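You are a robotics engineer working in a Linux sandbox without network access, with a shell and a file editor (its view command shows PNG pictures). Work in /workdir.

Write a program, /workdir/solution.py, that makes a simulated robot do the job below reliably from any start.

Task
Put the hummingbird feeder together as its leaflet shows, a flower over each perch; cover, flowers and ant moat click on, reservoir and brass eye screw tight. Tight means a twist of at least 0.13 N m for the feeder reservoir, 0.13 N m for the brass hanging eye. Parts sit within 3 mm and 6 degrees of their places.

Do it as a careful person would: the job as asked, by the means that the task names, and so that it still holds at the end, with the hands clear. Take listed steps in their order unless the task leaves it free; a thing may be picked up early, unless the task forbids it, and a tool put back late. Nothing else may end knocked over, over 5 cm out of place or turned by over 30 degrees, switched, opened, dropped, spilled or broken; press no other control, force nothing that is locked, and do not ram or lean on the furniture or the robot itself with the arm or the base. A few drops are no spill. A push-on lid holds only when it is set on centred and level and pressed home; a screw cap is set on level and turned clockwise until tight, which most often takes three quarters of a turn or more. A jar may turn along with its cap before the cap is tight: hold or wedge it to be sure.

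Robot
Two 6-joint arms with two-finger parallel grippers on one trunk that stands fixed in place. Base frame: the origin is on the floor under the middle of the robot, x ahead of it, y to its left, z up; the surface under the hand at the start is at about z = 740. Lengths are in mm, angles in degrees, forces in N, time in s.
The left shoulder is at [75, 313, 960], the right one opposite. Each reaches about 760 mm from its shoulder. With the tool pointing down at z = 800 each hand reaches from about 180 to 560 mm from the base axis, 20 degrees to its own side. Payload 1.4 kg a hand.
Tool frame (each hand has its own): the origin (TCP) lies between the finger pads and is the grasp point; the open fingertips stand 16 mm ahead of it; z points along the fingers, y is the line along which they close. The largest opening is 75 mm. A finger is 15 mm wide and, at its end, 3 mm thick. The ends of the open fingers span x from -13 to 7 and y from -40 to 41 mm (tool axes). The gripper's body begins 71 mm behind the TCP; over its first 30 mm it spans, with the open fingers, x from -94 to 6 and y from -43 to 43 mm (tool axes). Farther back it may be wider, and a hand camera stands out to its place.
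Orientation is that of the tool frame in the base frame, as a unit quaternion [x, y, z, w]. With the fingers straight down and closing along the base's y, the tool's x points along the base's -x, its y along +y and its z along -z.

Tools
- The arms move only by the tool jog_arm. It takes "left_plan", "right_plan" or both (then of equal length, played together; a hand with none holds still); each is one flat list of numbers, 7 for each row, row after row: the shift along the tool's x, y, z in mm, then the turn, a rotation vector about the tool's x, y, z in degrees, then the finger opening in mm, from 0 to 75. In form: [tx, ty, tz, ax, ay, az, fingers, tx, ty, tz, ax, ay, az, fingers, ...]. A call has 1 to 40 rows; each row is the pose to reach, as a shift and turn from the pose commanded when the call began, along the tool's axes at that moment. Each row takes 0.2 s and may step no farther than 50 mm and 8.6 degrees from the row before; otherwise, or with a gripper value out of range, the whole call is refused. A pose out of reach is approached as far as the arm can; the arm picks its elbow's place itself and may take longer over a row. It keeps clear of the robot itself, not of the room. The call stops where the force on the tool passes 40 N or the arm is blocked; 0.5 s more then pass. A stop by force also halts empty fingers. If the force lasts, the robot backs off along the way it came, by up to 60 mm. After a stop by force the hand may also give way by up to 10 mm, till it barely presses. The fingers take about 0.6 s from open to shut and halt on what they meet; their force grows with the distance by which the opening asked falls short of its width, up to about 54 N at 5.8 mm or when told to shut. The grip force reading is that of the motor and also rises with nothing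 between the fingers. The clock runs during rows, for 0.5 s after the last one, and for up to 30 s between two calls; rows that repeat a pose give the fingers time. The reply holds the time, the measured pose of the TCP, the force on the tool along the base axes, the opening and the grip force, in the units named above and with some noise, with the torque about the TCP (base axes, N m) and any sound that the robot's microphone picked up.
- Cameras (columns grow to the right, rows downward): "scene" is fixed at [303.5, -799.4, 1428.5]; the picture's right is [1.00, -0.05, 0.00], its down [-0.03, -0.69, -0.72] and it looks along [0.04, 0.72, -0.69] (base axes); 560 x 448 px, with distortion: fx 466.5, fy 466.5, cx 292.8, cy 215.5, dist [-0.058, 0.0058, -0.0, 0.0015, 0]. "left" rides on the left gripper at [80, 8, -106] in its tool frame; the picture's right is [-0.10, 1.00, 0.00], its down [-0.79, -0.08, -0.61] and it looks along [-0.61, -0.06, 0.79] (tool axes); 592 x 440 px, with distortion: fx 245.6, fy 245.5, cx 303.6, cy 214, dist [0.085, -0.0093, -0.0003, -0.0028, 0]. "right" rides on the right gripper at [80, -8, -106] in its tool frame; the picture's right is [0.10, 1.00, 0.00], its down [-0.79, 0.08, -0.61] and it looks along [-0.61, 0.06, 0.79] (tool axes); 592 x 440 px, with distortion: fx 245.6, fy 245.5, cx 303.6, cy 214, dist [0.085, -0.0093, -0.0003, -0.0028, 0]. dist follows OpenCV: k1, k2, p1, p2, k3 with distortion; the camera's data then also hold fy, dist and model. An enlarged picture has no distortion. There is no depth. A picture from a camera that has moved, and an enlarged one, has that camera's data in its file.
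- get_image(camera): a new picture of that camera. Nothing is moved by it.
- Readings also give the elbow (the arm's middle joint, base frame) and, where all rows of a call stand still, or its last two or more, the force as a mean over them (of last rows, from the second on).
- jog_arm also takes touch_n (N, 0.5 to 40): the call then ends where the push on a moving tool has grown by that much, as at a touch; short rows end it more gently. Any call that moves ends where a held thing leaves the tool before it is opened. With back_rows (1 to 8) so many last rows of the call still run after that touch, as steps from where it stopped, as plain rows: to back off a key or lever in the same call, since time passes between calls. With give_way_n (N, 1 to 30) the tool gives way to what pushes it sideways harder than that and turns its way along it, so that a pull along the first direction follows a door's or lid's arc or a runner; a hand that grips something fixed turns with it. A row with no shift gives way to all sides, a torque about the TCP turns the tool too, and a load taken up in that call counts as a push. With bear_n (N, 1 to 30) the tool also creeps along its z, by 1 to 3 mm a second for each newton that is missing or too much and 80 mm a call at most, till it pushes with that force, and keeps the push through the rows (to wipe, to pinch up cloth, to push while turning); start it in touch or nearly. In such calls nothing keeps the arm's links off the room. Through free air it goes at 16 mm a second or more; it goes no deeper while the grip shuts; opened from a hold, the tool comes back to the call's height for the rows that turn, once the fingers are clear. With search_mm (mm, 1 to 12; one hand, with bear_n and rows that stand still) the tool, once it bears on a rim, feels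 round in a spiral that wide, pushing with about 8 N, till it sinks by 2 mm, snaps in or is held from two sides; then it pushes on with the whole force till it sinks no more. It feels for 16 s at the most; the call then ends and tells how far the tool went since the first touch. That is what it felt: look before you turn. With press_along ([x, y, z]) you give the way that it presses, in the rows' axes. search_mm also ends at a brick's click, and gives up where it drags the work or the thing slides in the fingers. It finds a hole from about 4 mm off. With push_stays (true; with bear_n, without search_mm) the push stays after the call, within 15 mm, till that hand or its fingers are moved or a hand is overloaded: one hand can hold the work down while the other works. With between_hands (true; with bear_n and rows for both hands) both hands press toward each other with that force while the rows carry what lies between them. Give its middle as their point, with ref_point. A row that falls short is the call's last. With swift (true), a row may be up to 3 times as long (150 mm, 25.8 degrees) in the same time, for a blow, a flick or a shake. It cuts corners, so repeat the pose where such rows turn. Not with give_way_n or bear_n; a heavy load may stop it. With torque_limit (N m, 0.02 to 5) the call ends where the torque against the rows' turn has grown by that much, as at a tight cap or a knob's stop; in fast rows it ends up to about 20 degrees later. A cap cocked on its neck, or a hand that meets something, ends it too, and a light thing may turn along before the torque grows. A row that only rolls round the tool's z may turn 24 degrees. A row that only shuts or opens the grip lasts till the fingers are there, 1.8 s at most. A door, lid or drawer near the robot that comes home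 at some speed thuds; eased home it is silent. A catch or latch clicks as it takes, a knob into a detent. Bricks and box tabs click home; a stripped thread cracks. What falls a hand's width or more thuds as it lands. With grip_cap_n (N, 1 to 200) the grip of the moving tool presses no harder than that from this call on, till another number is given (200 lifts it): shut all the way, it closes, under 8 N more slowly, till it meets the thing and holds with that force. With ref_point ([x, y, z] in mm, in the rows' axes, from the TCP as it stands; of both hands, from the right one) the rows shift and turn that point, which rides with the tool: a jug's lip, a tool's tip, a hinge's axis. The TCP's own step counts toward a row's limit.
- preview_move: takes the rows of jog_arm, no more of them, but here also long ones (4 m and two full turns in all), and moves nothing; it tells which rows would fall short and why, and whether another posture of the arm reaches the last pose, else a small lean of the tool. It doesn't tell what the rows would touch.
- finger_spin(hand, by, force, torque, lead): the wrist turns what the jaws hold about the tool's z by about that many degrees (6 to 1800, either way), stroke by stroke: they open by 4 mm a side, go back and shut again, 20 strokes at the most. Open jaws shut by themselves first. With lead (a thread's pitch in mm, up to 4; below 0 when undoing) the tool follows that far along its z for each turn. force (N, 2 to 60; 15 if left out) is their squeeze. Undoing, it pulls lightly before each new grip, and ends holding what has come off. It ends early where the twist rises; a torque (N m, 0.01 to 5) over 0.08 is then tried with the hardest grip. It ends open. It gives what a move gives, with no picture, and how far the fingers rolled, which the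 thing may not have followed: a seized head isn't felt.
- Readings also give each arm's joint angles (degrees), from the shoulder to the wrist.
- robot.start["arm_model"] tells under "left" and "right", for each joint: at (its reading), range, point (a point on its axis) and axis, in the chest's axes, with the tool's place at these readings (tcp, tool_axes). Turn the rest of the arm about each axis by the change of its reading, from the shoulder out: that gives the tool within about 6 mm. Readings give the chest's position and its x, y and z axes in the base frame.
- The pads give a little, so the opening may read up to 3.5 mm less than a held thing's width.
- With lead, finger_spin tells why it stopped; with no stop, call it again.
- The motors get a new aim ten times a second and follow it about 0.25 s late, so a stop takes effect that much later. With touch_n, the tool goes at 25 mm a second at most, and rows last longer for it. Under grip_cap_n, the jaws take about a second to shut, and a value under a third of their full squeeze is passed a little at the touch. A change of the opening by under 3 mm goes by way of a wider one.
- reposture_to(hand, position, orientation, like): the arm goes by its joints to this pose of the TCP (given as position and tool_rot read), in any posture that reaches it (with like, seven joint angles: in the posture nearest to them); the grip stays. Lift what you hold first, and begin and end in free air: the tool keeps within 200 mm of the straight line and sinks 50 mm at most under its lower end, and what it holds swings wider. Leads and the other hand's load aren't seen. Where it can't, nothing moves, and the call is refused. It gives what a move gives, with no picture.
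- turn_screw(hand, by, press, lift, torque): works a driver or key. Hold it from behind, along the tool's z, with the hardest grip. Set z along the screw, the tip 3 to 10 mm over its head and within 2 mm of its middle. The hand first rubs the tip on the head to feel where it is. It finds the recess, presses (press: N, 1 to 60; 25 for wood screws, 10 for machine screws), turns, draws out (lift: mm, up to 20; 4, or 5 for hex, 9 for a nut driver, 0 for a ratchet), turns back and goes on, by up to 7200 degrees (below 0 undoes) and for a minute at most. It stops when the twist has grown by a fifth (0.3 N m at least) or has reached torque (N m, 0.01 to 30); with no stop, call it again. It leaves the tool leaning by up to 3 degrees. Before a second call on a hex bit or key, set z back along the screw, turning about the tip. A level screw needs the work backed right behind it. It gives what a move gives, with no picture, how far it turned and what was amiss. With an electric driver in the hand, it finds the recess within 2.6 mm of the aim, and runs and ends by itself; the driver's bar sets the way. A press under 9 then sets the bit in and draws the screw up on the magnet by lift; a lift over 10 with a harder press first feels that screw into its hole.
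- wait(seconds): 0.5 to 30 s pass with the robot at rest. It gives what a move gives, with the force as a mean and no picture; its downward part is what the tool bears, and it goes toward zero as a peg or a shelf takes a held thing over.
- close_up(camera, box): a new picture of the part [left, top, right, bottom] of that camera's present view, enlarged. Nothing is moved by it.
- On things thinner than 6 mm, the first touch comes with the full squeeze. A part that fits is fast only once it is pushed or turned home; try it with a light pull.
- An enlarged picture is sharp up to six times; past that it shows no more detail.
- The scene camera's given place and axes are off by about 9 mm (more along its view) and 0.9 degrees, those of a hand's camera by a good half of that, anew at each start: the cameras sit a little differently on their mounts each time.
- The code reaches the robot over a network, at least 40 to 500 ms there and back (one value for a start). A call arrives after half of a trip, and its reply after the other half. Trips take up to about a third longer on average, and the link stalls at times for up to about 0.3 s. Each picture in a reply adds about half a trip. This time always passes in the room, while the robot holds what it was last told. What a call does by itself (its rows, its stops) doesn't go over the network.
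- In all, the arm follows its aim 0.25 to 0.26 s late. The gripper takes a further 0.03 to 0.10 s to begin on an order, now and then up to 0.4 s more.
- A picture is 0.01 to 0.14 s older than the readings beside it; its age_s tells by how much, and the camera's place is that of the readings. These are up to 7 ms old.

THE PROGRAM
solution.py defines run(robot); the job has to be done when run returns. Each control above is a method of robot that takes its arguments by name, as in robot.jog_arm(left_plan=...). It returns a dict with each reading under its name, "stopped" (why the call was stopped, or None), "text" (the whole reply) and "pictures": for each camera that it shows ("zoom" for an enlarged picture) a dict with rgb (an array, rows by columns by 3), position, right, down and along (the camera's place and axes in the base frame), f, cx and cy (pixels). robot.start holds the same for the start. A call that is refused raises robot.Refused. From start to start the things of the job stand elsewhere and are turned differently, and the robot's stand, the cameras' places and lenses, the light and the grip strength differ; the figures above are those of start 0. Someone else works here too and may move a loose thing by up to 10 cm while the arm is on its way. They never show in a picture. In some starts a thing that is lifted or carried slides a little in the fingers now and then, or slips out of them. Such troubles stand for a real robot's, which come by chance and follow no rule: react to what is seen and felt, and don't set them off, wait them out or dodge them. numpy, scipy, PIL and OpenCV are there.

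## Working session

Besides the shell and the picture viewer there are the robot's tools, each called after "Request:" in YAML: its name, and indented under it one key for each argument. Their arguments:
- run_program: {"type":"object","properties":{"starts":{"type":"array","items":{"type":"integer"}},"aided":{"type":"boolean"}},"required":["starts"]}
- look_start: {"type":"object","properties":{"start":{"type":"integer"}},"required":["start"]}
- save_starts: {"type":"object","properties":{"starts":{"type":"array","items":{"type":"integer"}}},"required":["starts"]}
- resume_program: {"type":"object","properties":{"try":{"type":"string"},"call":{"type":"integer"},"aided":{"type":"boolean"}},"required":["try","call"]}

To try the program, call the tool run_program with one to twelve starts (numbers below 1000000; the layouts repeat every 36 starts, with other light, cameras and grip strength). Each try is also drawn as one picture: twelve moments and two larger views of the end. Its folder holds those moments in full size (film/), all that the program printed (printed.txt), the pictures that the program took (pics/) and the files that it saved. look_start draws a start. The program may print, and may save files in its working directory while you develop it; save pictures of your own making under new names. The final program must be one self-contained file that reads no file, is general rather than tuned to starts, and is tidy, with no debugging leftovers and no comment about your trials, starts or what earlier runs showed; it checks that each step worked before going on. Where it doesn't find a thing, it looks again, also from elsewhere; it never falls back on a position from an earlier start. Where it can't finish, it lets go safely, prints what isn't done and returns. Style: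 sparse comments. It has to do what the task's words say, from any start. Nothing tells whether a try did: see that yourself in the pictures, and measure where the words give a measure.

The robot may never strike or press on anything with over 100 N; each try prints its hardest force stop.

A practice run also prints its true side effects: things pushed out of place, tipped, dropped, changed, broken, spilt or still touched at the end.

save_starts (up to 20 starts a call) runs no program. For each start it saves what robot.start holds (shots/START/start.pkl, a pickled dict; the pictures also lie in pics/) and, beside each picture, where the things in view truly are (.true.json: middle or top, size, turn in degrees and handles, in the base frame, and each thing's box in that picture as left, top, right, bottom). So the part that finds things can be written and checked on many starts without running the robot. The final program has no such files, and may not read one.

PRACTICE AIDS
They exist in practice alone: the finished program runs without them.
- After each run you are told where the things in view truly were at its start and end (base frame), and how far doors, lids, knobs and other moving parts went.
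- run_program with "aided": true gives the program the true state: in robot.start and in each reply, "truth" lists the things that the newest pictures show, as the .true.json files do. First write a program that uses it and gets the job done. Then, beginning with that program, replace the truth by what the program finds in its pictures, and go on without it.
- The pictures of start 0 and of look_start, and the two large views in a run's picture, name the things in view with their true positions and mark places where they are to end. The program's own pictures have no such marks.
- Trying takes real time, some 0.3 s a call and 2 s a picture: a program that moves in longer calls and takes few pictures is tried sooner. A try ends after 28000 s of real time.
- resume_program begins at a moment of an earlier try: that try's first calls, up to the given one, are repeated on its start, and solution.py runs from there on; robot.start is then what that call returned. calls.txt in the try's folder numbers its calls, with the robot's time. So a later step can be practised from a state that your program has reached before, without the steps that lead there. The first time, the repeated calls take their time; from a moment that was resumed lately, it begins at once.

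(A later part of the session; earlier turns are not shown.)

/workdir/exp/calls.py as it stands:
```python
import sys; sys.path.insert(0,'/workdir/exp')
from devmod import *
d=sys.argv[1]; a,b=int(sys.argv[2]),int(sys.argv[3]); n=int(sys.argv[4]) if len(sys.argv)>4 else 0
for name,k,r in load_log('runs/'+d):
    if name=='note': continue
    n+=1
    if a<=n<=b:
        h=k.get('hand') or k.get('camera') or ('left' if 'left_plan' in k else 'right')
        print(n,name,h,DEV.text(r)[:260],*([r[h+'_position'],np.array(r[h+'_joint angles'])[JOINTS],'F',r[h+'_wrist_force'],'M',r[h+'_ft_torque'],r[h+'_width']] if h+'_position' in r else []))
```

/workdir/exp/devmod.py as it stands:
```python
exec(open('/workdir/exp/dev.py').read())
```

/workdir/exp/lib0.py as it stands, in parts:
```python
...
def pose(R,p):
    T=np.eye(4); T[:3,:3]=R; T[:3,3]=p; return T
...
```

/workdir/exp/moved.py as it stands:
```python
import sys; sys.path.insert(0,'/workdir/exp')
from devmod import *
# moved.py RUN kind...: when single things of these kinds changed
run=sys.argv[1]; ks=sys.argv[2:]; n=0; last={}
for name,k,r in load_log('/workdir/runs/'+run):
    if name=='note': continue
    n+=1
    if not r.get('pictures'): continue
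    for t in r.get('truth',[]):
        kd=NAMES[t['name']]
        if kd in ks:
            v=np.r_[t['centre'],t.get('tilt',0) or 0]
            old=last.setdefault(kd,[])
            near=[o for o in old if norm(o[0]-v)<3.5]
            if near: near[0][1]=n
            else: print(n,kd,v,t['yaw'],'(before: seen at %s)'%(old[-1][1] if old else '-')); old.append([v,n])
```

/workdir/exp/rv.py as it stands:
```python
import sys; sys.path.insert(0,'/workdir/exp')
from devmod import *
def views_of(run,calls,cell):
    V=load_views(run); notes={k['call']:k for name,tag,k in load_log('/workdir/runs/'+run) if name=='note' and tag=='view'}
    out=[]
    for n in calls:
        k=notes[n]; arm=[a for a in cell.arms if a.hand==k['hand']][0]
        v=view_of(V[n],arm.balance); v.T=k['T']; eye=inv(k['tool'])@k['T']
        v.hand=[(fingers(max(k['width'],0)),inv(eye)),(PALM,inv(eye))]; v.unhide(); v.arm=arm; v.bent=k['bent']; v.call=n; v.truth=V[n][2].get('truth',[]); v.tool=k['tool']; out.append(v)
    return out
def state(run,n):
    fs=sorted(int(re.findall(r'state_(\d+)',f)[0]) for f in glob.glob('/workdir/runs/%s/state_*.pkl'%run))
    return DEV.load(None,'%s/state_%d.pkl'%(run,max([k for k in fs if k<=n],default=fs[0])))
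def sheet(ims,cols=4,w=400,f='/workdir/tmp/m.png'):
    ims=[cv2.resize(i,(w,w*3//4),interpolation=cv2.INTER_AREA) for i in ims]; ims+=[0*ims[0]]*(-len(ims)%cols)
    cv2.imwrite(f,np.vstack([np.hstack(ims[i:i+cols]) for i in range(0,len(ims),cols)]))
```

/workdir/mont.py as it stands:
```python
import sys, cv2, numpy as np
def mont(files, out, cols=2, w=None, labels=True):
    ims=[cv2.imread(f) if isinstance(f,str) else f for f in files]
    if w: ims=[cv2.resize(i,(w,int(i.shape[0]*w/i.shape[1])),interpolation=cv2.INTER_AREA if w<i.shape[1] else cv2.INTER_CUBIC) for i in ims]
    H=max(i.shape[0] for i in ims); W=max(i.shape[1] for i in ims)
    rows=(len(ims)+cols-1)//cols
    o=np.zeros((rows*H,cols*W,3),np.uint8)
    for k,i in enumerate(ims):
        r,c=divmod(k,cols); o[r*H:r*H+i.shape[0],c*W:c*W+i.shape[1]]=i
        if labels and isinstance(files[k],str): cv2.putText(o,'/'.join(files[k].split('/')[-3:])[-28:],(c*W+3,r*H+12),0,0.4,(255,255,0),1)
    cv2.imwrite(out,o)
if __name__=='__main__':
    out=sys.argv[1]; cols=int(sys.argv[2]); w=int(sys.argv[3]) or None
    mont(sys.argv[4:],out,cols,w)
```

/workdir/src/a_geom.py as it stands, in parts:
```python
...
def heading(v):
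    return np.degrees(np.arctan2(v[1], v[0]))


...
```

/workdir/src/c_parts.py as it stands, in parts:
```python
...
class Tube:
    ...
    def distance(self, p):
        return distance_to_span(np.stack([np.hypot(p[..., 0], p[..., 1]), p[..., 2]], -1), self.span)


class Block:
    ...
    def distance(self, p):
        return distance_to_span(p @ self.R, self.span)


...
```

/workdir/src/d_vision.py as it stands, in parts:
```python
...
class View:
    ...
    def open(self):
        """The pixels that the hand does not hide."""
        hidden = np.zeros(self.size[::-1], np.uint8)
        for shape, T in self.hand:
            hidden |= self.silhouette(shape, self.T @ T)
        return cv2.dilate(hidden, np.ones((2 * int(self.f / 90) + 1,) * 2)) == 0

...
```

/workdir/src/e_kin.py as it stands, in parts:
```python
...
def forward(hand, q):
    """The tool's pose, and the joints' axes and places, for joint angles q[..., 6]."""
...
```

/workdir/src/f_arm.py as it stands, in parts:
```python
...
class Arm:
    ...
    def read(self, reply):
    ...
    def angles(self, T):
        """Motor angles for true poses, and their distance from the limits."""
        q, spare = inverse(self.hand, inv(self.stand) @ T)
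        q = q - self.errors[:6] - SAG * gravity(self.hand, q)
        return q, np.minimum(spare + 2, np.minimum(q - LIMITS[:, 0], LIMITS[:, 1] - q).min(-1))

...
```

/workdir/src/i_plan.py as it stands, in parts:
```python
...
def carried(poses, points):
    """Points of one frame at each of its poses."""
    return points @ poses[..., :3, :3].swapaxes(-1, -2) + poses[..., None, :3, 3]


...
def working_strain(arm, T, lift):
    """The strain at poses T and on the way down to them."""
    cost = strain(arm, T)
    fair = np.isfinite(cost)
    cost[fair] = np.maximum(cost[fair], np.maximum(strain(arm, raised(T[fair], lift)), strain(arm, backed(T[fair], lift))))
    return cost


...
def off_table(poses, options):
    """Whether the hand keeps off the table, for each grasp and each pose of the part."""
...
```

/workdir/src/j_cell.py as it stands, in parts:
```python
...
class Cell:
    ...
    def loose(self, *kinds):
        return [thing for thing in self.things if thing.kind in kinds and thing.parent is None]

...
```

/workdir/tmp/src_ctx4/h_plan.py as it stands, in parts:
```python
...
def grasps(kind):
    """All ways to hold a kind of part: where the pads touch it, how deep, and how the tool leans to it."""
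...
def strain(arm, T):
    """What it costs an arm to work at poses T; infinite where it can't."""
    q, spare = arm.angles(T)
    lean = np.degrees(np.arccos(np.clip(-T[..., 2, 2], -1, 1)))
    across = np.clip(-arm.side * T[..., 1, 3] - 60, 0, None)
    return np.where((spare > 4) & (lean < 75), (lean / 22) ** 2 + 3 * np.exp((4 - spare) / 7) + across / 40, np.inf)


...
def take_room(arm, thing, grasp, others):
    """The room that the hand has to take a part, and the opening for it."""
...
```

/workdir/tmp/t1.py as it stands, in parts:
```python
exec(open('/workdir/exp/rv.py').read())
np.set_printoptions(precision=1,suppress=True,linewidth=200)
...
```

```bash
cd /workdir && sed -n 640,668p runs/048_start26/say.txt | cut -c1-260; echo; sed -n 560,640p runs/048_start29/say.txt | cut -c1-220; python3 exp/moved.py 048_start29 eye | tail; python3 exp/moved.py 048_start26 gasket | tail
```

```text
[1047 1460s 210c] fit flower score 0.99 shown 1.00 [-0.54 -1.36  2.03 -0.14 -0.08 -0.26]
[1051 1464s 210c] fit flower score 0.90 shown 1.00 [ 0.04  1.11  1.47 -0.05 -0.27  0.23]
[1054 1469s 210c] at grasp [-0.25  0.13 -0.26  0.37  0.12 -0.49]
[1056 1470s 210c] gripped 24.4 of 27.0
[1058 1472s 212c]   hold 0.61, other 0.61 [-10.61  -0.54  -4.8   -1.03 -31.4   -0.31]
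[1058 1472s 212c] fit held flower score 0.61 shown 0.74 [-0.39 -1.16  0.87 -1.34  3.26 -0.11]
[1062 1478s 215c]   hold 0.66, other 0.76 [-2.05 -0.18  3.23  0.08  0.21 -0.84]
[1062 1478s 215c] fit held flower score 0.66 shown 0.75 [-0.22 -0.06  0.9   0.37  0.4  -1.15]
[1063 1478s 215c] fit base score 0.08 shown 0.64 [ 0.28  0.11  0.08  0.11 -0.   -0.16]
[1064 1478s 216c]   guess base [-46.35 -32.85   0.     0.     0.     0.  ] [np.float64(0.81), np.float64(0.81)]
[1064 1478s 216c] fit locate base score 0.81 shown 0.64 [-46.78 -32.84   0.48  -0.23  -0.02   0.2 ]
[1068 1489s 217c] fit base score 0.96 shown 0.61 [ 0.32  0.27  0.78 -0.08 -0.29 -0.11]
[1072 1495s 217c] peck flower [0. 0.] rise -0.0 [ 1.86 -0.53  3.64] [-0.76  0.03 -1.63] [-1.02  0.13 -4.71] F [0.5 1.6 3.9]
[1073 1496s 217c] down [-0.98  0.12  2.79 -0.   -0.47  0.05] [0.  1.7 4.8]
[1074 1498s 217c] HEARD snap
[1074 1498s 217c] push 12 [-1.98  1.89 -3.51  0.51 -0.33  0.05] [ 1.8 -1.7  7.6] 1
[1080 1506s 217c] fit base score 0.95 shown 0.67 [-1.19  1.03  0.25 -0.01  0.1   0.18]
[1081 1506s 217c]   shows flower 0.75 0.69
[1081 1506s 217c] ===== gasket
[1085 1512s 218c]   guess z 0.0 -> score 0.95 overlap 0.89 low 2.5
[1085 1512s 218c]   guess z 0.0 -> score 0.15 overlap 0.55 low -0.2
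[1085 1512s 218c]   guess z 0.0 -> score 0.95 overlap 0.89 low 2.5
[1085 1512s 218c] fit locate gasket score 0.95 shown 1.00 [ 1.94  1.32  2.58 -0.25  0.1  -0.15]
[1085 1512s 234c] TROUBLE no way was found to take the gasket plan:117 < fetch:126 < fit_part:166 < step:385 < assemble:424
[1118 1565s 239c] found reservoir [(np.float64(0.3), array([500., -62., 802.])), (np.float64(0.05), array([548., -16., 802.]))]
[1118 1565s 240c] base guesses [(1, array([348.,  95.])), (np.float64(0.39), array([394., 133.])), (np.float64(0.38), array([342.,  91.])), (np.float64(0.34), array([345.,  81.])), (np.float64(0.31), array([343.,  93.])), (np.float64(0.03), array([ 510., -611.
[1122 1576s 241c]   guess base [ 0.5  -1.    0.    0.    0.   -0.75] [np.float64(0.91), np.float64(0.91)]
[1122 1576s 241c] fit locate base score 0.91 shown 0.74 [-0.18 -0.91 -0.7  -0.23 -0.1   0.08]
[1123 1576s 241c] fit base score 0.86 shown 0.75 [-0.05 -0.01 -0.14 -0.08 -0.01 -0.08]

[1154 1351s 176c]   guess z 40.6 -> score 0.47 overlap 0.91 low -0.7
[1154 1351s 176c]   guess z 20.7 -> score 0.31 overlap 0.85 low 0.7
[1154 1351s 176c]   guess z 0.0 -> score 0.98 overlap 0.98 low 1.0
[1154 1351s 176c] fit locate moat score 0.98 shown 1.00 [-1.25 -2.41  1.1   0.14 -0.27 -2.91]
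[1154 1351s 177c] plan moat [640. 298. 762.] tilt 0 cost 8.6 left lean -30 w 53 open 75 tool 30 > 30 
[1157 1356s 178c] fit moat score 0.98 shown 1.00 [-0.45  1.88  1.6   0.21  0.21  0.75]
[1160 1358s 178c] fit moat score 0.97 shown 1.00 [-0.9  -1.14 -0.43  0.12  0.18  1.18]
[1165 1366s 178c] at grasp [ 0.7   0.03 -1.18  0.05  0.18  0.06]
[1167 1368s 178c] gripped 51.4 of 53.0
[1169 1370s 178c] fit held moat score 0.98 shown 0.92 [-0.39 -0.81 -0.29 -0.03  0.07  0.01]
[1172 1373s 179c] fit held moat score 0.96 shown 0.92 [-0.2  -0.06  0.24  0.02 -0.13 -0.03]
[1173 1373s 179c] fit base score 0.00 shown 0.00 [-0.33  2.4  -0.09  0.06 -0.01 -1.85]
[1174 1373s 179c]   guess base [-56.25  15.75   0.     0.01   0.01 -44.  ] [0.0, 0.0]
[1174 1373s 179c] fit locate base score 0.00 shown 0.00 [-56.25  15.75   0.     0.01   0.01 -44.  ]
[1174 1373s 179c] TROUBLE the base is not where it was locate:161 < sight:95 < enter:107 < fit_part:170 < step:385 < assemble:424
[1180 1380s 180c] fit held moat score 0.95 shown 0.92 [ 0.25 -0.03 -0.22  0.07  0.16 -0.03]
[1183 1384s 180c] set down moat [395. 280.] [-2.16 -0.28  0.24 -0.43  0.37 -0.03] [-1.3  1.4  5.3]
[1218 1416s 185c] found reservoir []
[1218 1416s 186c] base guesses [(1, array([399.,  72.])), (np.float64(0.3), array([393.,  62.])), (np.float64(0.25), array([391.,  70.])), (np.float64(0.23), array([391.,  75.])), (np.float64(0.14), array([393.,  71.])),
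[1222 1426s 187c]   guess base [1.5 0.5 0.  0.  0.  0. ] [np.float64(0.94), np.float64(0.95)]
[1222 1426s 187c] fit locate base score 0.95 shown 0.50 [ 1.47  1.02 -0.44 -0.32 -0.18  0.14]
[1223 1426s 188c] fit base score 0.91 shown 0.50 [-0.05 -0.26 -0.35 -0.16 -0.04  0.01]
[1224 1426s 188c] fit seated perch score 1.00 shown 0.77 [-0.25 -1.52 -0.91  1.93 -1.05 -0.79]
[1224 1426s 188c]   shows perch 0.38 0.88
[1224 1426s 188c]   shows perch 0.00 0.00
[1224 1426s 188c] fit seated perch score 0.99 shown 0.74 [ 1.15  0.49 -0.94 -2.23  1.92  0.42]
[1224 1426s 188c]   shows perch 0.37 0.87
[1224 1426s 188c] fit seated perch score 1.00 shown 0.23 [-0.48  0.97 -0.   -0.12 -0.2  -0.1 ]
[1224 1426s 188c]   shows perch 0.11 0.88
[1224 1426s 188c]   shows flower 0.75 0.95
[1224 1426s 188c]   shows flower 0.00 0.00
[1224 1426s 188c]   shows flower 0.71 0.87
[1224 1426s 188c]   shows flower 0.75 0.93
[1224 1426s 189c] fit seated reservoir score 0.82 shown 0.96 [-1.68  0.91 -0.    0.86  1.32  0.15]
[1224 1426s 189c]   shows reservoir 0.48 0.70
[1224 1426s 189c]   shows moat 0.97 0.00
[1224 1426s 196c] found moat [(np.float64(0.87), array([395., 281., 761.])), (np.float64(0.01), array([581., 201., 761.]))]
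[1224 1426s 196c] found eye [(np.float64(0.54), array([738., 293., 760.])), (np.float64(0.03), array([ 443., -602.,  760.]))]
[1224 1426s 196c] survey errors bas 13 boa 11 sta 9 lea 6 moa 10 eye 8
[1224 1426s 196c] ===== moat
[1228 1439s 197c]   guess z 0.0 -> score 0.99 overlap 0.97 low 0.7
[1228 1439s 198c]   guess z 14.8 -> score 0.43 overlap 0.91 low 2.1
[1228 1439s 198c]   guess z 40.6 -> score 0.59 overlap 0.89 low 2.3
[1228 1439s 198c]   guess z 20.7 -> score 0.29 overlap 0.83 low 0.7
[1228 1439s 199c]   guess z 0.0 -> score 0.99 overlap 0.97 low 0.7
[1228 1439s 199c] fit locate moat score 0.99 shown 1.00 [ 1.13 -2.78  0.83 -0.4  -0.24  2.55]
[1228 1439s 199c] plan moat [395. 278. 761.] tilt 0 cost 1.2 left lean -10 w 53 open 75 tool 10 > 10 
[1231 1444s 199c] fit moat score 0.98 shown 1.00 [-0.69  0.76  0.27 -0.02  0.16  0.33]
[1234 1447s 200c] fit moat score 0.98 shown 1.00 [ 0.06  0.52  0.29 -0.05  0.03 -0.19]
[1239 1453s 200c] at grasp [ 0.09 -0.28  1.3  -0.3   0.33 -0.02]
[1241 1455s 201c] gripped 50.2 of 53.0
[1243 1456s 201c] fit held moat score 0.97 shown 0.90 [ 0.66 -1.09  0.1   0.04  0.38  0.12]
[1247 1460s 202c] fit held moat score 0.94 shown 0.90 [-0.17 -0.02  0.14  0.03 -0.09  0.02]
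[1248 1460s 202c] fit base score 0.97 shown 0.18 [-0.76 -0.73 -0.   -0.15  0.03 -0.16]
[1252 1465s 202c] fit base score 0.95 shown 0.20 [-0.87 -1.59  1.28 -0.26 -0.05 -0.15]
[1260 1474s 203c] peck moat [0. 0.] rise -0.0 [ 1.59 -0.91  4.75] [ 0.72 -0.28 -2.02] [-0.23  0.39 -6.95] F [ 0.5 -0.7  1.1]
[1261 1475s 203c] down [-0.14  0.36 -0.07  0.3   0.82 -0.18] [ 0.  -0.1  3.7]
[1262 1476s 203c] HEARD snap
[1262 1476s 203c] push 6 [-0.73  0.76 -1.78  0.42  1.01 -0.18] [-0.1  0.8  7.5] 1
[1268 1482s 203c] fit base score 0.96 shown 0.27 [ 0.01 -0.76  0.78 -0.3  -0.17 -0.03]
[1269 1482s 203c]   shows moat 0.97 0.97
[1269 1482s 203c] ===== eye
[1273 1486s 204c]   guess z 0.0 -> score 0.99 overlap 0.92 low 0.3
[1273 1486s 204c]   guess z 0.0 -> score 0.99 overlap 0.92 low 0.3
[1273 1486s 204c] fit locate eye score 0.99 shown 1.00 [-4.   -1.37  0.33  0.01  0.11  7.36]
[1273 1486s 205c] plan eye [734. 292. 760.] tilt 0 cost 77.3 left lean -50 w 28.3 open 50.3 tool 50 > 50 VIA [350. 295.]
[1277 1492s 205c] fit eye score 0.85 shown 1.00 [-2.27  3.48 -1.01  0.2   0.27  1.33]
[1280 1495s 205c] fit eye score 0.89 shown 1.00 [ 2.49 -3.46 -0.29  0.09 -0.12 -3.5 ]
[1284 1502s 205c] at grasp [-0.05  0.32 -0.12 -0.41  0.74 -0.06]
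[1286 1504s 205c] gripped 0.1 of 28.3
[1291 1510s 206c]   guess z 11.5 -> score 0.98 overlap 0.85 low -0.2
[1291 1510s 206c]   guess z -0.7 -> score 0.15 overlap 0.15 low -0.8
[1291 1510s 206c] fit locate eye score 0.98 shown 1.00 [  12.86    4.04   11.44 -100.99  -71.58  -92.56]
[1294 1513s 206c]   guess z 11.5 -> score 0.95 overlap 0.67 low -1.0
[1294 1513s 206c]   guess z 10.8 -> score 0.96 overlap 0.67 low -1.2
[1294 1513s 206c] fit locate eye score 0.96 shown 1.00 [-0.49 -2.85 -0.89 -0.06  0.37 -0.27]
[1294 1513s 211c] TROUBLE no way was found to take the eye plan:117 < fetch:126 < fit_part:166 < step:385 < assemble:424
[1327 1547s 216c] found reservoir []
[1327 1547s 218c] base guesses [(1, array([399.,  70.])), (np.float64(0.29), array([395.,  63.])), (np.float64(0.26), array([392.,  66.])), (np.float64(0.23), array([395.,  68.])), (np.float64(0.13), array([401.,  64.]))
[1331 1558s 219c]   guess base [ 0.5   2.    0.    0.   -0.   -0.75] [np.float64(0.8), np.float64(0.79)]
[1331 1558s 219c] fit locate base score 0.80 shown 0.55 [ 0.89  1.57 -1.15  0.85  1.    0.19]
6 eye [744. 289. 761.   0.] -66.0 (before: seen at -)
1291 eye [768. 308. 746. 103.] -35.0 (before: seen at 1285)
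6 gasket [205. 338. 743.   0.] 29.0 (before: seen at -)
```

View /workdir/runs/048_start26/film.png

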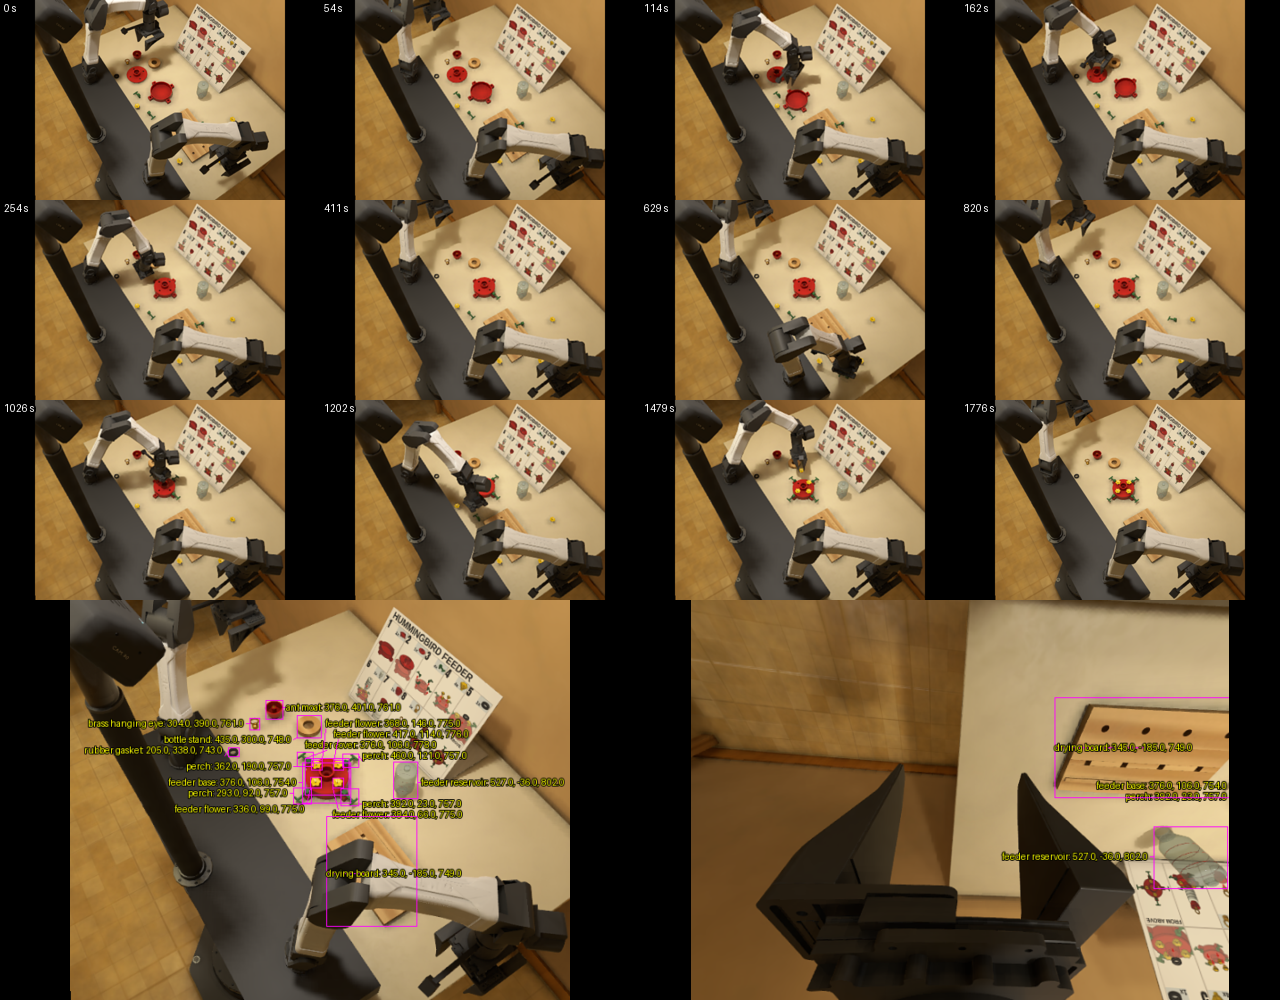

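```bash
cd /workdir && cat > tmp/d26.py <<'E'
exec(open('/workdir/exp/rv.py').read())
c=state('048_start26',1211)
g=c.loose('gasket')[0]
print(g.T[:3,3], [a.errors[12:].round(1) for a in c.arms])
g.put(pose(p=(g.T[0,3],g.T[1,3],740)))
opts=grasps('gasket'); fair=off_table(g.T[None],opts)[:,0]
print(len(opts),fair.sum(), sorted(set(o.lean for o,f in zip(opts,fair) if f)))
for arm in c.arms:
    Ts=np.array([g.T@o.T for o in opts])
    q,sp=arm.angles(Ts); s=strain(arm,Ts); w=working_strain(arm,Ts,55)
    print(arm.hand,(sp>4)[fair].sum(),np.isfinite(s)[fair].sum(),np.isfinite(w)[fair].sum())
    for i in np.argsort(-sp*fair)[:12]:
        T=Ts[i]
        corners = carried(forward(arm.hand, q[i])[0], CORNERS[:, :3]) - UP * TABLE
        print(opts[i].lean, round(heading(T[:,0])), q[i].round(), sp[i].round(1), s[i], w[i], (SOLIDS["robot"][0].distance(corners)-CORNERS[:,3]).round(), take_room(g,opts[i],c.things))
E
python3 tmp/d26.py; grep -n "found gasket\|survey errors" runs/048_start26/say.txt | cut -c1-200
```

```text
[173.89 323.74 740.91] [array([-17.7, -13.6,  -1.2,   0.3,  -0.4,   0. ]), array([17.7, 13.6, -0.2, -0.2, -0.5, -0. ])]
528 312 [-40, -30, -20, -10, 0, 10, 20, 30]
left 155 9 9
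30 -150 [-22.  38. 129.  41.  86.   5.] 46.4 2.171746899265103 2.212426200716547 [  2.  76.  41. 145. 112.] (np.float64(-18.167353316265515), 51)
30 180 [ -8.  38. 129.  41.  94.  -8.] 46.3 2.17181953232358 2.211609558019089 [  1.  65.  66. 143. 144.] (np.float64(-19.782251655051596), 51)
30 -165 [-15.  38. 128.  42.  90.  -1.] 45.8 2.1722876410101146 2.2155560202053293 [  1.  72.  55. 148. 132.] (np.float64(-19.85076232143457), 51)
30 -135 [-30.  37. 130.  40.  82.  12.] 44.5 2.173833862498325 2.203573243551811 [  3.  76.  26. 134.  88.] (np.float64(-16.070024251397626), 51)
30 165 [ -1.  37. 131.  39.  97. -15.] 44.2 2.174234033368907 2.2022886293251966 [  2.  54.  74. 130. 149.] (np.float64(-19.35038408939397), 51)
30 -120 [-37.  36. 134.  37.  78.  19.] 41.4 2.1790072767017477 2.192419772296832 [  5.  71.   9. 115.  63.] (np.float64(-13.445083080967407), 38)
30 150 [  6.  35. 134.  36. 101. -22.] 41.0 2.1799285859971262 2.1911159471517774 [  3.  41.  78. 109. 145.] (np.float64(-18.084212453325847), 51)
20 -165 [-15.  29. 137.  32.  90.  -1.] 37.5 inf inf [-15.  60.  43. 138. 121.] (np.float64(-45.739693075990374), 51)
30 -105 [-44.  34. 138.  33.  75.  27.] 37.1 inf inf [ 8. 63. -6. 91. 41.] (np.float64(-26.431945093649375), 38)
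20 -150 [-22.  28. 138.  31.  87.   7.] 37.0 inf inf [-15.  65.  30. 136. 101.] (np.float64(-41.74421961817217), 51)
20 180 [ -9.  28. 138.  31.  93.  -9.] 36.9 inf inf [-15.  52.  53. 133. 134.] (np.float64(-47.102474666356585), 51)
30 135 [ 14.  33. 138.  32. 105. -29.] 36.6 2.193303543135734 2.193303543135734 [  6.  26.  77.  84. 133.] (np.float64(-16.070024251397655), 51)
right 10 0 0
-40 -105 [83. 64. 63. 12. 97.  4.] 39.3 inf inf [-10.  -5. -31.   9. -22.] (np.float64(-54.583909421887114), 43)
-40 -90 [81. 64. 63. 12. 86. -9.] 38.9 inf inf [-10.  10. -30.   8. -23.] (np.float64(-40.10791450688322), 38)
-40 -120 [ 85.  66.  59.  17. 108.  18.] 34.7 inf inf [-10. -22. -32.   8. -21.] (np.float64(-73.66449912161505), 51)
-40 -75 [ 78.  67.  57.  18.  75. -23.] 33.3 inf inf [ 12.  23. -30.   4. -24.] (np.float64(-37.22285956367318), 38)
-40 -135 [ 87.  71.  47.  28. 118.  33.] 23.4 inf inf [ -9. -35. -32.   4. -20.] (np.float64(-90.04937295019587), 51)
-40 -60 [ 77.  73.  44.  31.  66. -38.] 20.2 inf inf [ 47.  32. -30.  -3. -25.] (np.float64(-34.19269084004824), 38)
-30 -105 [82. 78. 31. 41. 96.  5.] 6.8 inf inf [-36.  -2. -39.  14. -26.] (np.float64(-54.59071227172237), 43)
-30 -105 [82. 78. 30. 41. 96.  5.] 6.1 inf inf [-35.  -2. -39.  15. -26.] (np.float64(-54.461302749171125), 43)
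-30 -90 [ 81.  78.  30.  41.  88. -10.] 6.0 inf inf [-33.  10. -39.   7. -27.] (np.float64(-40.10791450688322), 38)
-30 -90 [ 81.  79.  29.  42.  88. -10.] 5.3 inf inf [-33.  10. -38.   7. -28.] (np.float64(-40.10791450688322), 38)
50 150 [67. 95. 14. 63. 43. 98.] -10.0 inf inf [ -4.   2.  35.  80. 106.] (np.float64(-25.743362017070467), 51)
50 150 [66. 95. 14. 64. 43. 98.] -10.0 inf inf [ -3.   2.  35.  80. 106.] (np.float64(-25.100574407383988), 51)
28:[74 92s 22c] found gasket [(np.float64(0.25), array([167., 321., 743.])), (np.float64(0.25), array([182., 316., 743.]))]
32:[74 92s 22c] survey errors bas 25 boa 17 sta 28 lea 39 cov 42 per 29 per 21 per 34 per 38 flo 23 flo 25 flo 24 flo 208 gas 42 res 37 moa 33 eye 41
135:[262 349s 64c] found gasket [(np.float64(0.3), array([168., 323., 743.])), (np.float64(0.05), array([ 167., -384.,  743.]))]
139:[262 349s 64c] survey errors bas 13 boa 23 sta 33 lea 29 per 23 per 35 per 31 flo 25 flo 27 flo 17 flo 20 gas 40 res 24 moa 39 eye 36
163:[304 414s 82c] found gasket [(np.float64(0.26), array([178., 321., 743.])), (np.float64(0.0), array([859., -43., 743.]))]
167:[304 414s 82c] survey errors bas 13 boa 20 sta 33 lea 25 per 31 per 34 per 24 flo 27 flo 27 flo 31 flo 27 gas 32 res 38 moa 30 eye 34
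290:[524 712s 120c] found gasket [(np.float64(0.21), array([177., 322., 743.])), (np.float64(0.0), array([458., 335., 743.]))]
294:[524 712s 120c] survey errors bas 13 boa 20 sta 33 lea 34 per 24 per 24 per 24 flo 26 flo 28 flo 26 flo 21 gas 33 res 39 moa 37 eye 38
366:[629 860s 147c] found gasket [(np.float64(0.32), array([172., 324., 743.])), (np.float64(0.06), array([ 168., -383.,  743.]))]
370:[629 860s 147c] survey errors bas 13 boa 23 sta 31 lea 27 per 23 per 24 flo 25 flo 25 flo 20 flo 33 gas 36 res 27 moa 32 eye 33
684:[1124 1576s 251c] found gasket [(np.float64(0.27), array([174., 324., 744.])), (np.float64(0.01), array([868., -44., 743.]))]
688:[1124 1576s 251c] survey errors bas 19 boa 23 sta 30 lea 27 gas 34 res 38 moa 30 eye 32
715:[1166 1657s 284c] found gasket [(np.float64(0.31), array([174., 326., 744.])), (np.float64(0.0), array([466., 335., 743.]))]
719:[1166 1657s 284c] survey errors bas 19 boa 20 sta 30 lea 32 gas 33 res 37 moa 34 eye 31
745:[1208 1739s 320c] found gasket [(np.float64(0.34), array([175., 325., 744.])), (np.float64(0.07), array([826., 358., 743.]))]
749:[1208 1739s 320c] survey errors bas 19 boa 23 sta 30 lea 25 gas 33 res 27 moa 34 eye 34
```

```bash
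cd /workdir; ls exp shots | head -120
```

```text
exp:
__pycache__
an1.py
an10.py
an11.py
an12.py
an13.py
an14.py
an15.py
an16.py
an17.py
an18.py
an2.py
an3.py
an4.py
an5.py
an6.py
an7.py
an8.py
an9.py
cal1.py
cal2.py
cal3.py
cal4.py
calls.py
dev.py
devmod.py
ed.py
fingerfit.py
landing.py
lays.py
lib0.py
models.py
moved.py
pecks.py
pk.py
plot.py
rv.py
shapefit.py
show.py
steps.py
sv.py
tr.py
trace.py
tt.py
vz.py

shots:
0
1
10
11
12
13
14
15
16
17
18
19
2
3
4
5
6
7
8
9
```

```bash
cd /workdir && sed -n 1,34p runs/048_start26/say.txt | cut -c1-230; python3 exp/moved.py 048_start26 base | head; for r in runs/048_*; do echo $r $(grep -m1 "survey errors" $r/say.txt | cut -c15-200); grep "errors right" $r/say.txt | head -1 | cut -c1-200; done
```

```text
[10 10s 1c] mount left [ 2.9  -1.57 -1.84  0.34 -0.25  0.25] 0.72
[32 34s 2c] mount right [-0.28 -3.28  0.32  0.36  0.02 -0.45] 0.91
[45 48s 6c] found reservoir [(np.float64(0.48), array([537., -57., 802.])), (np.float64(0.07), array([584., -11., 768.]))]
[45 48s 6c] base guesses [(np.float64(0.81), array([366.,  84.])), (np.float64(0.7), array([362., 104.])), (np.float64(0.59), array([346.,  89.])), (np.float64(0.41), array([359.,  92.])), (np.float64(0.24), array([312., 266.])), 
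[49 57s 7c]   guess base [0.   2.   0.   0.   0.   1.75] [np.float64(0.99), np.float64(0.99)]
[49 57s 7c] fit locate base score 0.99 shown 1.00 [-0.86  2.87  0.57 -2.16 -2.26  0.58]
[52 61s 8c]   guess base [-2.4  2.4  0.   0.   0.   0. ] [np.float64(0.96), np.float64(0.96)]
[52 61s 8c] fit locate base score 0.96 shown 1.00 [-3.39  1.84 -0.14  0.49  0.38 -0.27]
[55 66s 8c]   guess base [-1.2  -2.8   0.   -0.    0.   -0.75] [np.float64(0.97), np.float64(0.97)]
[55 66s 8c] fit locate base score 0.97 shown 1.00 [-1.47 -2.64  0.82 -1.03  0.32 -0.06]
[58 70s 9c]   guess base [ 0. -2.  0.  0.  0.  0.] [np.float64(0.96), np.float64(0.96)]
[58 70s 9c] fit locate base score 0.96 shown 1.00 [-0.79 -1.78 -0.16  0.01  0.18  0.01]
[61 74s 9c]   guess base [-46.8  -34.8    0.    -0.     0.    -0.75] [np.float64(0.92), np.float64(0.92)]
[61 74s 9c] fit locate base score 0.92 shown 0.78 [-48.33 -34.53  -0.04   0.04  -0.21   0.37]
[61 74s 9c] errors left [-0.   -0.18  0.55  3.23 -0.84 -1.02  0.36 -0.19  0.06  0.2   0.13  0.08  0.    0.   -1.54  0.45 -0.91  0.  ]
[65 80s 10c]   guess base [24.8   0.4   0.    0.01  0.02  5.  ] [np.float64(0.94), np.float64(0.94)]
[65 80s 10c] fit locate base score 0.94 shown 0.73 [26.42 -1.05  3.35 -0.89 -2.29  3.34]
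[68 84s 10c]   guess base [2.4 3.6 0.  0.  0.  0. ] [np.float64(0.97), np.float64(0.97)]
[68 84s 10c] fit locate base score 0.97 shown 0.99 [ 1.46  3.78 -3.74 -0.71 -0.34  0.08]
[71 88s 11c]   guess base [2.   0.   0.   0.   0.   0.75] [np.float64(0.97), np.float64(0.97)]
[71 88s 11c] fit locate base score 0.97 shown 1.00 [ 1.17 -0.25 -0.08  0.44 -0.72  0.22]
[74 92s 12c]   guess base [ 1.6   1.2   0.    0.    0.   -0.75] [np.float64(0.96), np.float64(0.96)]
[74 92s 12c] fit locate base score 0.96 shown 0.99 [-0.56  0.67 -0.36  0.13 -0.42 -0.4 ]
[74 92s 12c] errors right [-0.53  0.21 -0.31 -0.45 -2.8   1.26 -0.22 -0.29 -0.01 -0.05 -0.11  0.11 15.37 11.84  0.5  -0.23 -0.05 -0.02]
[74 92s 22c] found cover [(np.float64(0.5), array([268., 269., 756.])), (np.float64(0.13), array([320., 300., 756.]))]
[74 92s 22c] found perch [(np.float64(0.14), array([ 435., -158.,  747.])), (np.float64(0.13), array([ 217., -156.,  747.])), (np.float64(0.1), array([221., 130., 747.])), (np.float64(0.07), array([204.,  -6., 747.])), (np.float64
[74 92s 22c] found flower [(np.float64(0.45), array([ 589., -224.,  750.])), (np.float64(0.41), array([ 402., -361.,  750.])), (np.float64(0.08), array([ 240., -256.,  750.])), (np.float64(0.07), array([150., 292., 750.])), (np.fl
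[74 92s 22c] found gasket [(np.float64(0.25), array([167., 321., 743.])), (np.float64(0.25), array([182., 316., 743.]))]
[74 92s 22c] found reservoir [(np.float64(0.37), array([501., -63., 802.])), (np.float64(0.13), array([545., -17., 802.]))]
[74 92s 22c] found moat [(np.float64(1.11), array([347., 385., 761.])), (np.float64(0.0), array([ 405., -491.,  765.]))]
[74 92s 22c] found eye [(np.float64(0.27), array([266., 373., 760.])), (np.float64(0.01), array([177.,  55., 747.]))]
[74 92s 22c] survey errors bas 25 boa 17 sta 28 lea 39 cov 42 per 29 per 21 per 34 per 38 flo 23 flo 25 flo 24 flo 208 gas 42 res 37 moa 33 eye 41
[74 92s 24c] move base [365. 100.] 11.1 for 18.1 []
[74 92s 24c] plan base [326.  88. 754.] tilt 0 cost 0.1 left lean 0 w 3.2 open 25.2 tool 0 > 0 
6 base [359. 102. 754.   0.] -179.0 (before: seen at -)
61 base [310.  69. 754.   0.] -178.0 (before: seen at 58)
94 base [307.  71. 795.   1.] -179.0 (before: seen at 91)
98 base [389. 113. 781.   2.] -76.0 (before: seen at 94)
107 base [393. 111. 754.   0.] -76.0 (before: seen at 98)
148 base [389. 112. 754.   0.] -75.0 (before: seen at 134)
746 base [387. 115. 754.   0.] -76.0 (before: seen at 740)
941 base [383. 109. 754.   0.] -80.0 (before: seen at 926)
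1017 base [378. 108. 754.   0.] -80.0 (before: seen at 1012)
runs/048_start20 urvey errors bas 2 boa 7 sta 4 lea 10 cov 2 per 6 per 5 per 3 per 12 flo 4 flo 1 flo 4 flo 7 gas 6 res 8 moa 3 eye 3
[60 60s 10c] errors right [-0.   -0.28  0.23  1.06  0.82  0.61  0.23  0.2  -0.13 -0.11  0.31 -0.07  0.   -0.   -0.3  -0.54 -0.43 -0.  ]
runs/048_start21 urvey errors bas 6 boa 8 sta 8 lea 10 cov 10 per 5 per 7 per 4 per 4 flo 4 flo 2 flo 4 flo 5 gas 9 res 7 moa 9 eye 8
[74 71s 12c] errors right [ 0.19  0.17 -0.07  0.84 -0.46 -1.12 -0.04  0.18  0.11 -0.09 -0.02 -0.07  0.08 -0.35  1.12 -0.15 -0.19  0.01]
runs/048_start22 urvey errors bas 7 boa 5 sta 8 lea 7 cov 14 per 12 per 10 per 9 per 7 flo 3 flo 8 flo 10 flo 9 gas 9 res 22 moa 11 eye 6
[74 87s 12c] errors right [ 0.33 -0.38  0.1   1.16  0.67 -4.37 -0.23 -0.17 -0.25  0.04  0.06  0.03 -0.06  5.51 -0.87 -0.49 -0.09  0.01]
runs/048_start23 urvey errors bas 6 boa 11 sta 12 lea 12 cov 18 per 10 per 7 per 7 per 9 flo 8 flo 7 flo 12 flo 22 gas 10 res 5 moa 13 eye 10
[60 63s 10c] errors right [ 0.    0.06  0.62  2.55 -0.45 -0.11  0.24  0.09  0.01 -0.17 -0.03 -0.04 -0.   -0.   -0.43  0.04 -0.2   0.  ]
runs/048_start24 urvey errors bas 6 boa 9 sta 7 lea 12 cov 8 per 8 per 14 per 2 per 4 flo 7 flo 1 flo 18 flo 17 gas 7 res 16 moa 6 eye 13
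[74 72s 12c] errors right [ 0.05  0.1  -0.72  0.26  1.55  1.72 -0.09  0.08  0.   -0.08  0.23 -0.01  1.85 -1.09  0.15 -0.85 -0.41  0.  ]
runs/048_start25 urvey errors bas 10 boa 5 sta 9 lea 13 cov 6 per 11 per 10 per 11 per 12 flo 10 flo 8 flo 11 flo 7 gas 13 res 13 moa 14 eye 9
[60 59s 11c] errors right [-0.   -0.24  0.08  0.03  0.06 -0.98  0.32  0.12 -0.04 -0.17 -0.   -0.05 -0.   -0.   -0.39 -0.39 -0.31 -0.  ]
runs/048_start26 urvey errors bas 25 boa 17 sta 28 lea 39 cov 42 per 29 per 21 per 34 per 38 flo 23 flo 25 flo 24 flo 208 gas 42 res 37 moa 33 eye 41
[74 92s 12c] errors right [-0.53  0.21 -0.31 -0.45 -2.8   1.26 -0.22 -0.29 -0.01 -0.05 -0.11  0.11 15.37 11.84  0.5  -0.23 -0.05 -0.02]
runs/048_start27 urvey errors bas 16 boa 16 sta 14 lea 21 cov 8 per 13 per 14 per 18 per 13 flo 16 flo 9 flo 13 flo 18 gas 13 res 17 moa 19 eye 14
[60 63s 9c] errors right [-0.   -0.13 -0.37 -3.79 -1.64 -2.4   0.83  0.19 -0.02 -0.25  0.32 -0.11 -0.   -0.    1.71 -0.19 -0.24 -0.  ]
runs/048_start28 urvey errors bas 2 boa 3 sta 5 lea 8 cov 3 per 9 per 1 per 1 per 6 flo 4 flo 8 flo 4 flo 4 gas 2 res 14 moa 4 eye 3
[74 82s 12c] errors right [-0.15 -0.24  0.29 -0.43 -1.04 -1.39  0.01  0.33 -0.27 -0.23  0.08 -0.12  1.92 -2.02  0.35 -0.69 -0.58 -0.01]
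runs/048_start29 urvey errors bas 10 boa 11 sta 10 lea 9 cov 16 per 14 per 9 per 11 per 9 flo 9 flo 11 flo 8 flo 10 gas 11 res 5 moa 12 eye 9
[60 56s 10c] errors right [ 0.    0.06  0.22  2.73 -1.27  3.03  0.38 -0.15 -0.02  0.01  0.17  0.06 -0.   -0.    0.01 -0.38 -0.31  0.  ]
runs/048_start30 urvey errors bas 8 boa 13 sta 14 lea 6 cov 13 per 10 per 10 per 13 per 9 flo 10 flo 12 flo 12 flo 9 gas 9 res 19 moa 7 eye 10
[74 80s 12c] errors right [-0.07 -0.3  -0.05  0.04  0.58 -1.78  0.53 -0.13 -0.33  0.07  0.52  0.02 -8.43  0.83 -0.67 -0.18 -0.   -0.  ]
runs/048_start31 urvey errors bas 32 boa 41 sta 28 lea 36 cov 25 per 44 per 42 per 38 per 42 flo 41 flo 41 flo 42 flo 43 gas 28 res 33 moa 24 eye 29
[60 56s 10c] errors right [-0.    0.33  0.23  2.3  -0.5   0.8   0.25 -0.08  0.11 -0.03  0.02  0.03  0.   -0.    1.15 -0.53 -0.44 -0.  ]
```

```bash
cd /workdir && ls runs/048_start29/dbg | awk -F_ '$1>=1270 && $1<=1295' ; python3 mont.py tmp/m.png 3 420 $(ls runs/048_start29/dbg/* | awk -F/ '{split($4,a,"_"); if (a[1]>=1270 && a[1]<=1295) print}'); python3 exp/calls.py 048_start29 1276 1292 | cut -c1-220
```

```text
1273_locate_eye.jpg
1277_eye.jpg
1280_eye.jpg
1285_at.jpg
1291_locate_eye.jpg
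1294_locate_eye.jpg
1276 jog_arm left  [697.2, 260.0, 825.0] [  7.8  60.5  61.3  10.1 111.9  21.5] F [-3.1, 0.2, 0.6] M [0.0, -0.02, -0.04] 50.1
1277 close_up left 3.55 times; it has an f, cx and cy of its own
1278 jog_arm left  [717.7, 286.1, 789.9] [  5.4  70.8  48.6  13.4 112.   21.5] F [-4.4, -0.3, -0.1] M [-0.02, -0.03, -0.02] 50.1
1279 jog_arm left  [721.7, 282.0, 793.6] [  5.4  70.7  48.2  12.9 110.8  21.5] F [-2.2, -0.3, 0.6] M [0.03, 0.02, 0.04] 50.1
1280 close_up left 3.49 times; it has an f, cx and cy of its own
1281 jog_arm left  [733.8, 283.4, 782.6] [  4.8  76.   40.2  14.9 108.6  18. ] F [-5.9, 0.2, 0.6] M [0.04, -0.04, 0.04] 50.1
1282 jog_arm left  [731.8, 286.2, 774.9] [  4.8  76.2  41.7  13.2 109.5  17.7] F [0.6, -1.0, 0.9] M [-0.02, 0.04, 0.01] 50.1
1283 jog_arm left  [733.9, 284.6, 780.4] [  4.9  76.1  40.9  13.8 109.2  17.7] F [-3.4, 0.2, -0.1] M [0.01, -0.06, 0.05] 50.1
1284 jog_arm left  [735.2, 283.8, 781.6] [  4.9  76.1  40.8  13.5 109.   17.7] F [-0.2, -0.2, -0.1] M [0.03, 0.05, 0.01] 50.1
1285 close_up left 3.34 times; it has an f, cx and cy of its own
1286 jog_arm left  [735.4, 283.6, 781.7] [  4.9  76.1  40.8  13.4 108.8  17.7] F [-2.4, 0.4, 0.0] M [0.02, 0.02, -0.01] 0.1
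1287 jog_arm left  [735.6, 283.1, 781.9] [  4.9  76.1  40.8  13.4 108.9  17.7] F [-4.1, 0.8, -0.1] M [0.03, 0.0, -0.01] 50.6
1288 jog_arm left  [692.7, 266.9, 806.6] [  7.   60.8  65.    5.9 110.5  19.4] F [4.8, 0.1, -1.4] M [0.02, 0.05, -0.06] 50.6
1289 reposture_to left  [701.3, 269.9, 826.5] [  7.   63.2  54.   20.2  94.9 -49.8] F [-5.3, 0.7, -0.2] M [0.04, -0.08, 0.05] 50.6
1290 jog_arm left  [699.5, 269.1, 822.2] [  6.9  63.5  53.9  21.3  93.7 -53.8] F [-3.9, 1.2, 0.8] M [0.02, -0.06, 0.06] 75.0
1291 close_up left 2.78 times; it has an f, cx and cy of its own
1292 reposture_to left  [716.5, 298.9, 809.2] [  2.8  64.7  57.7   7.6  93.4 -28.5] F [0.9, 0.5, 0.9] M [0.0, 0.01, -0.04] 75.0
```

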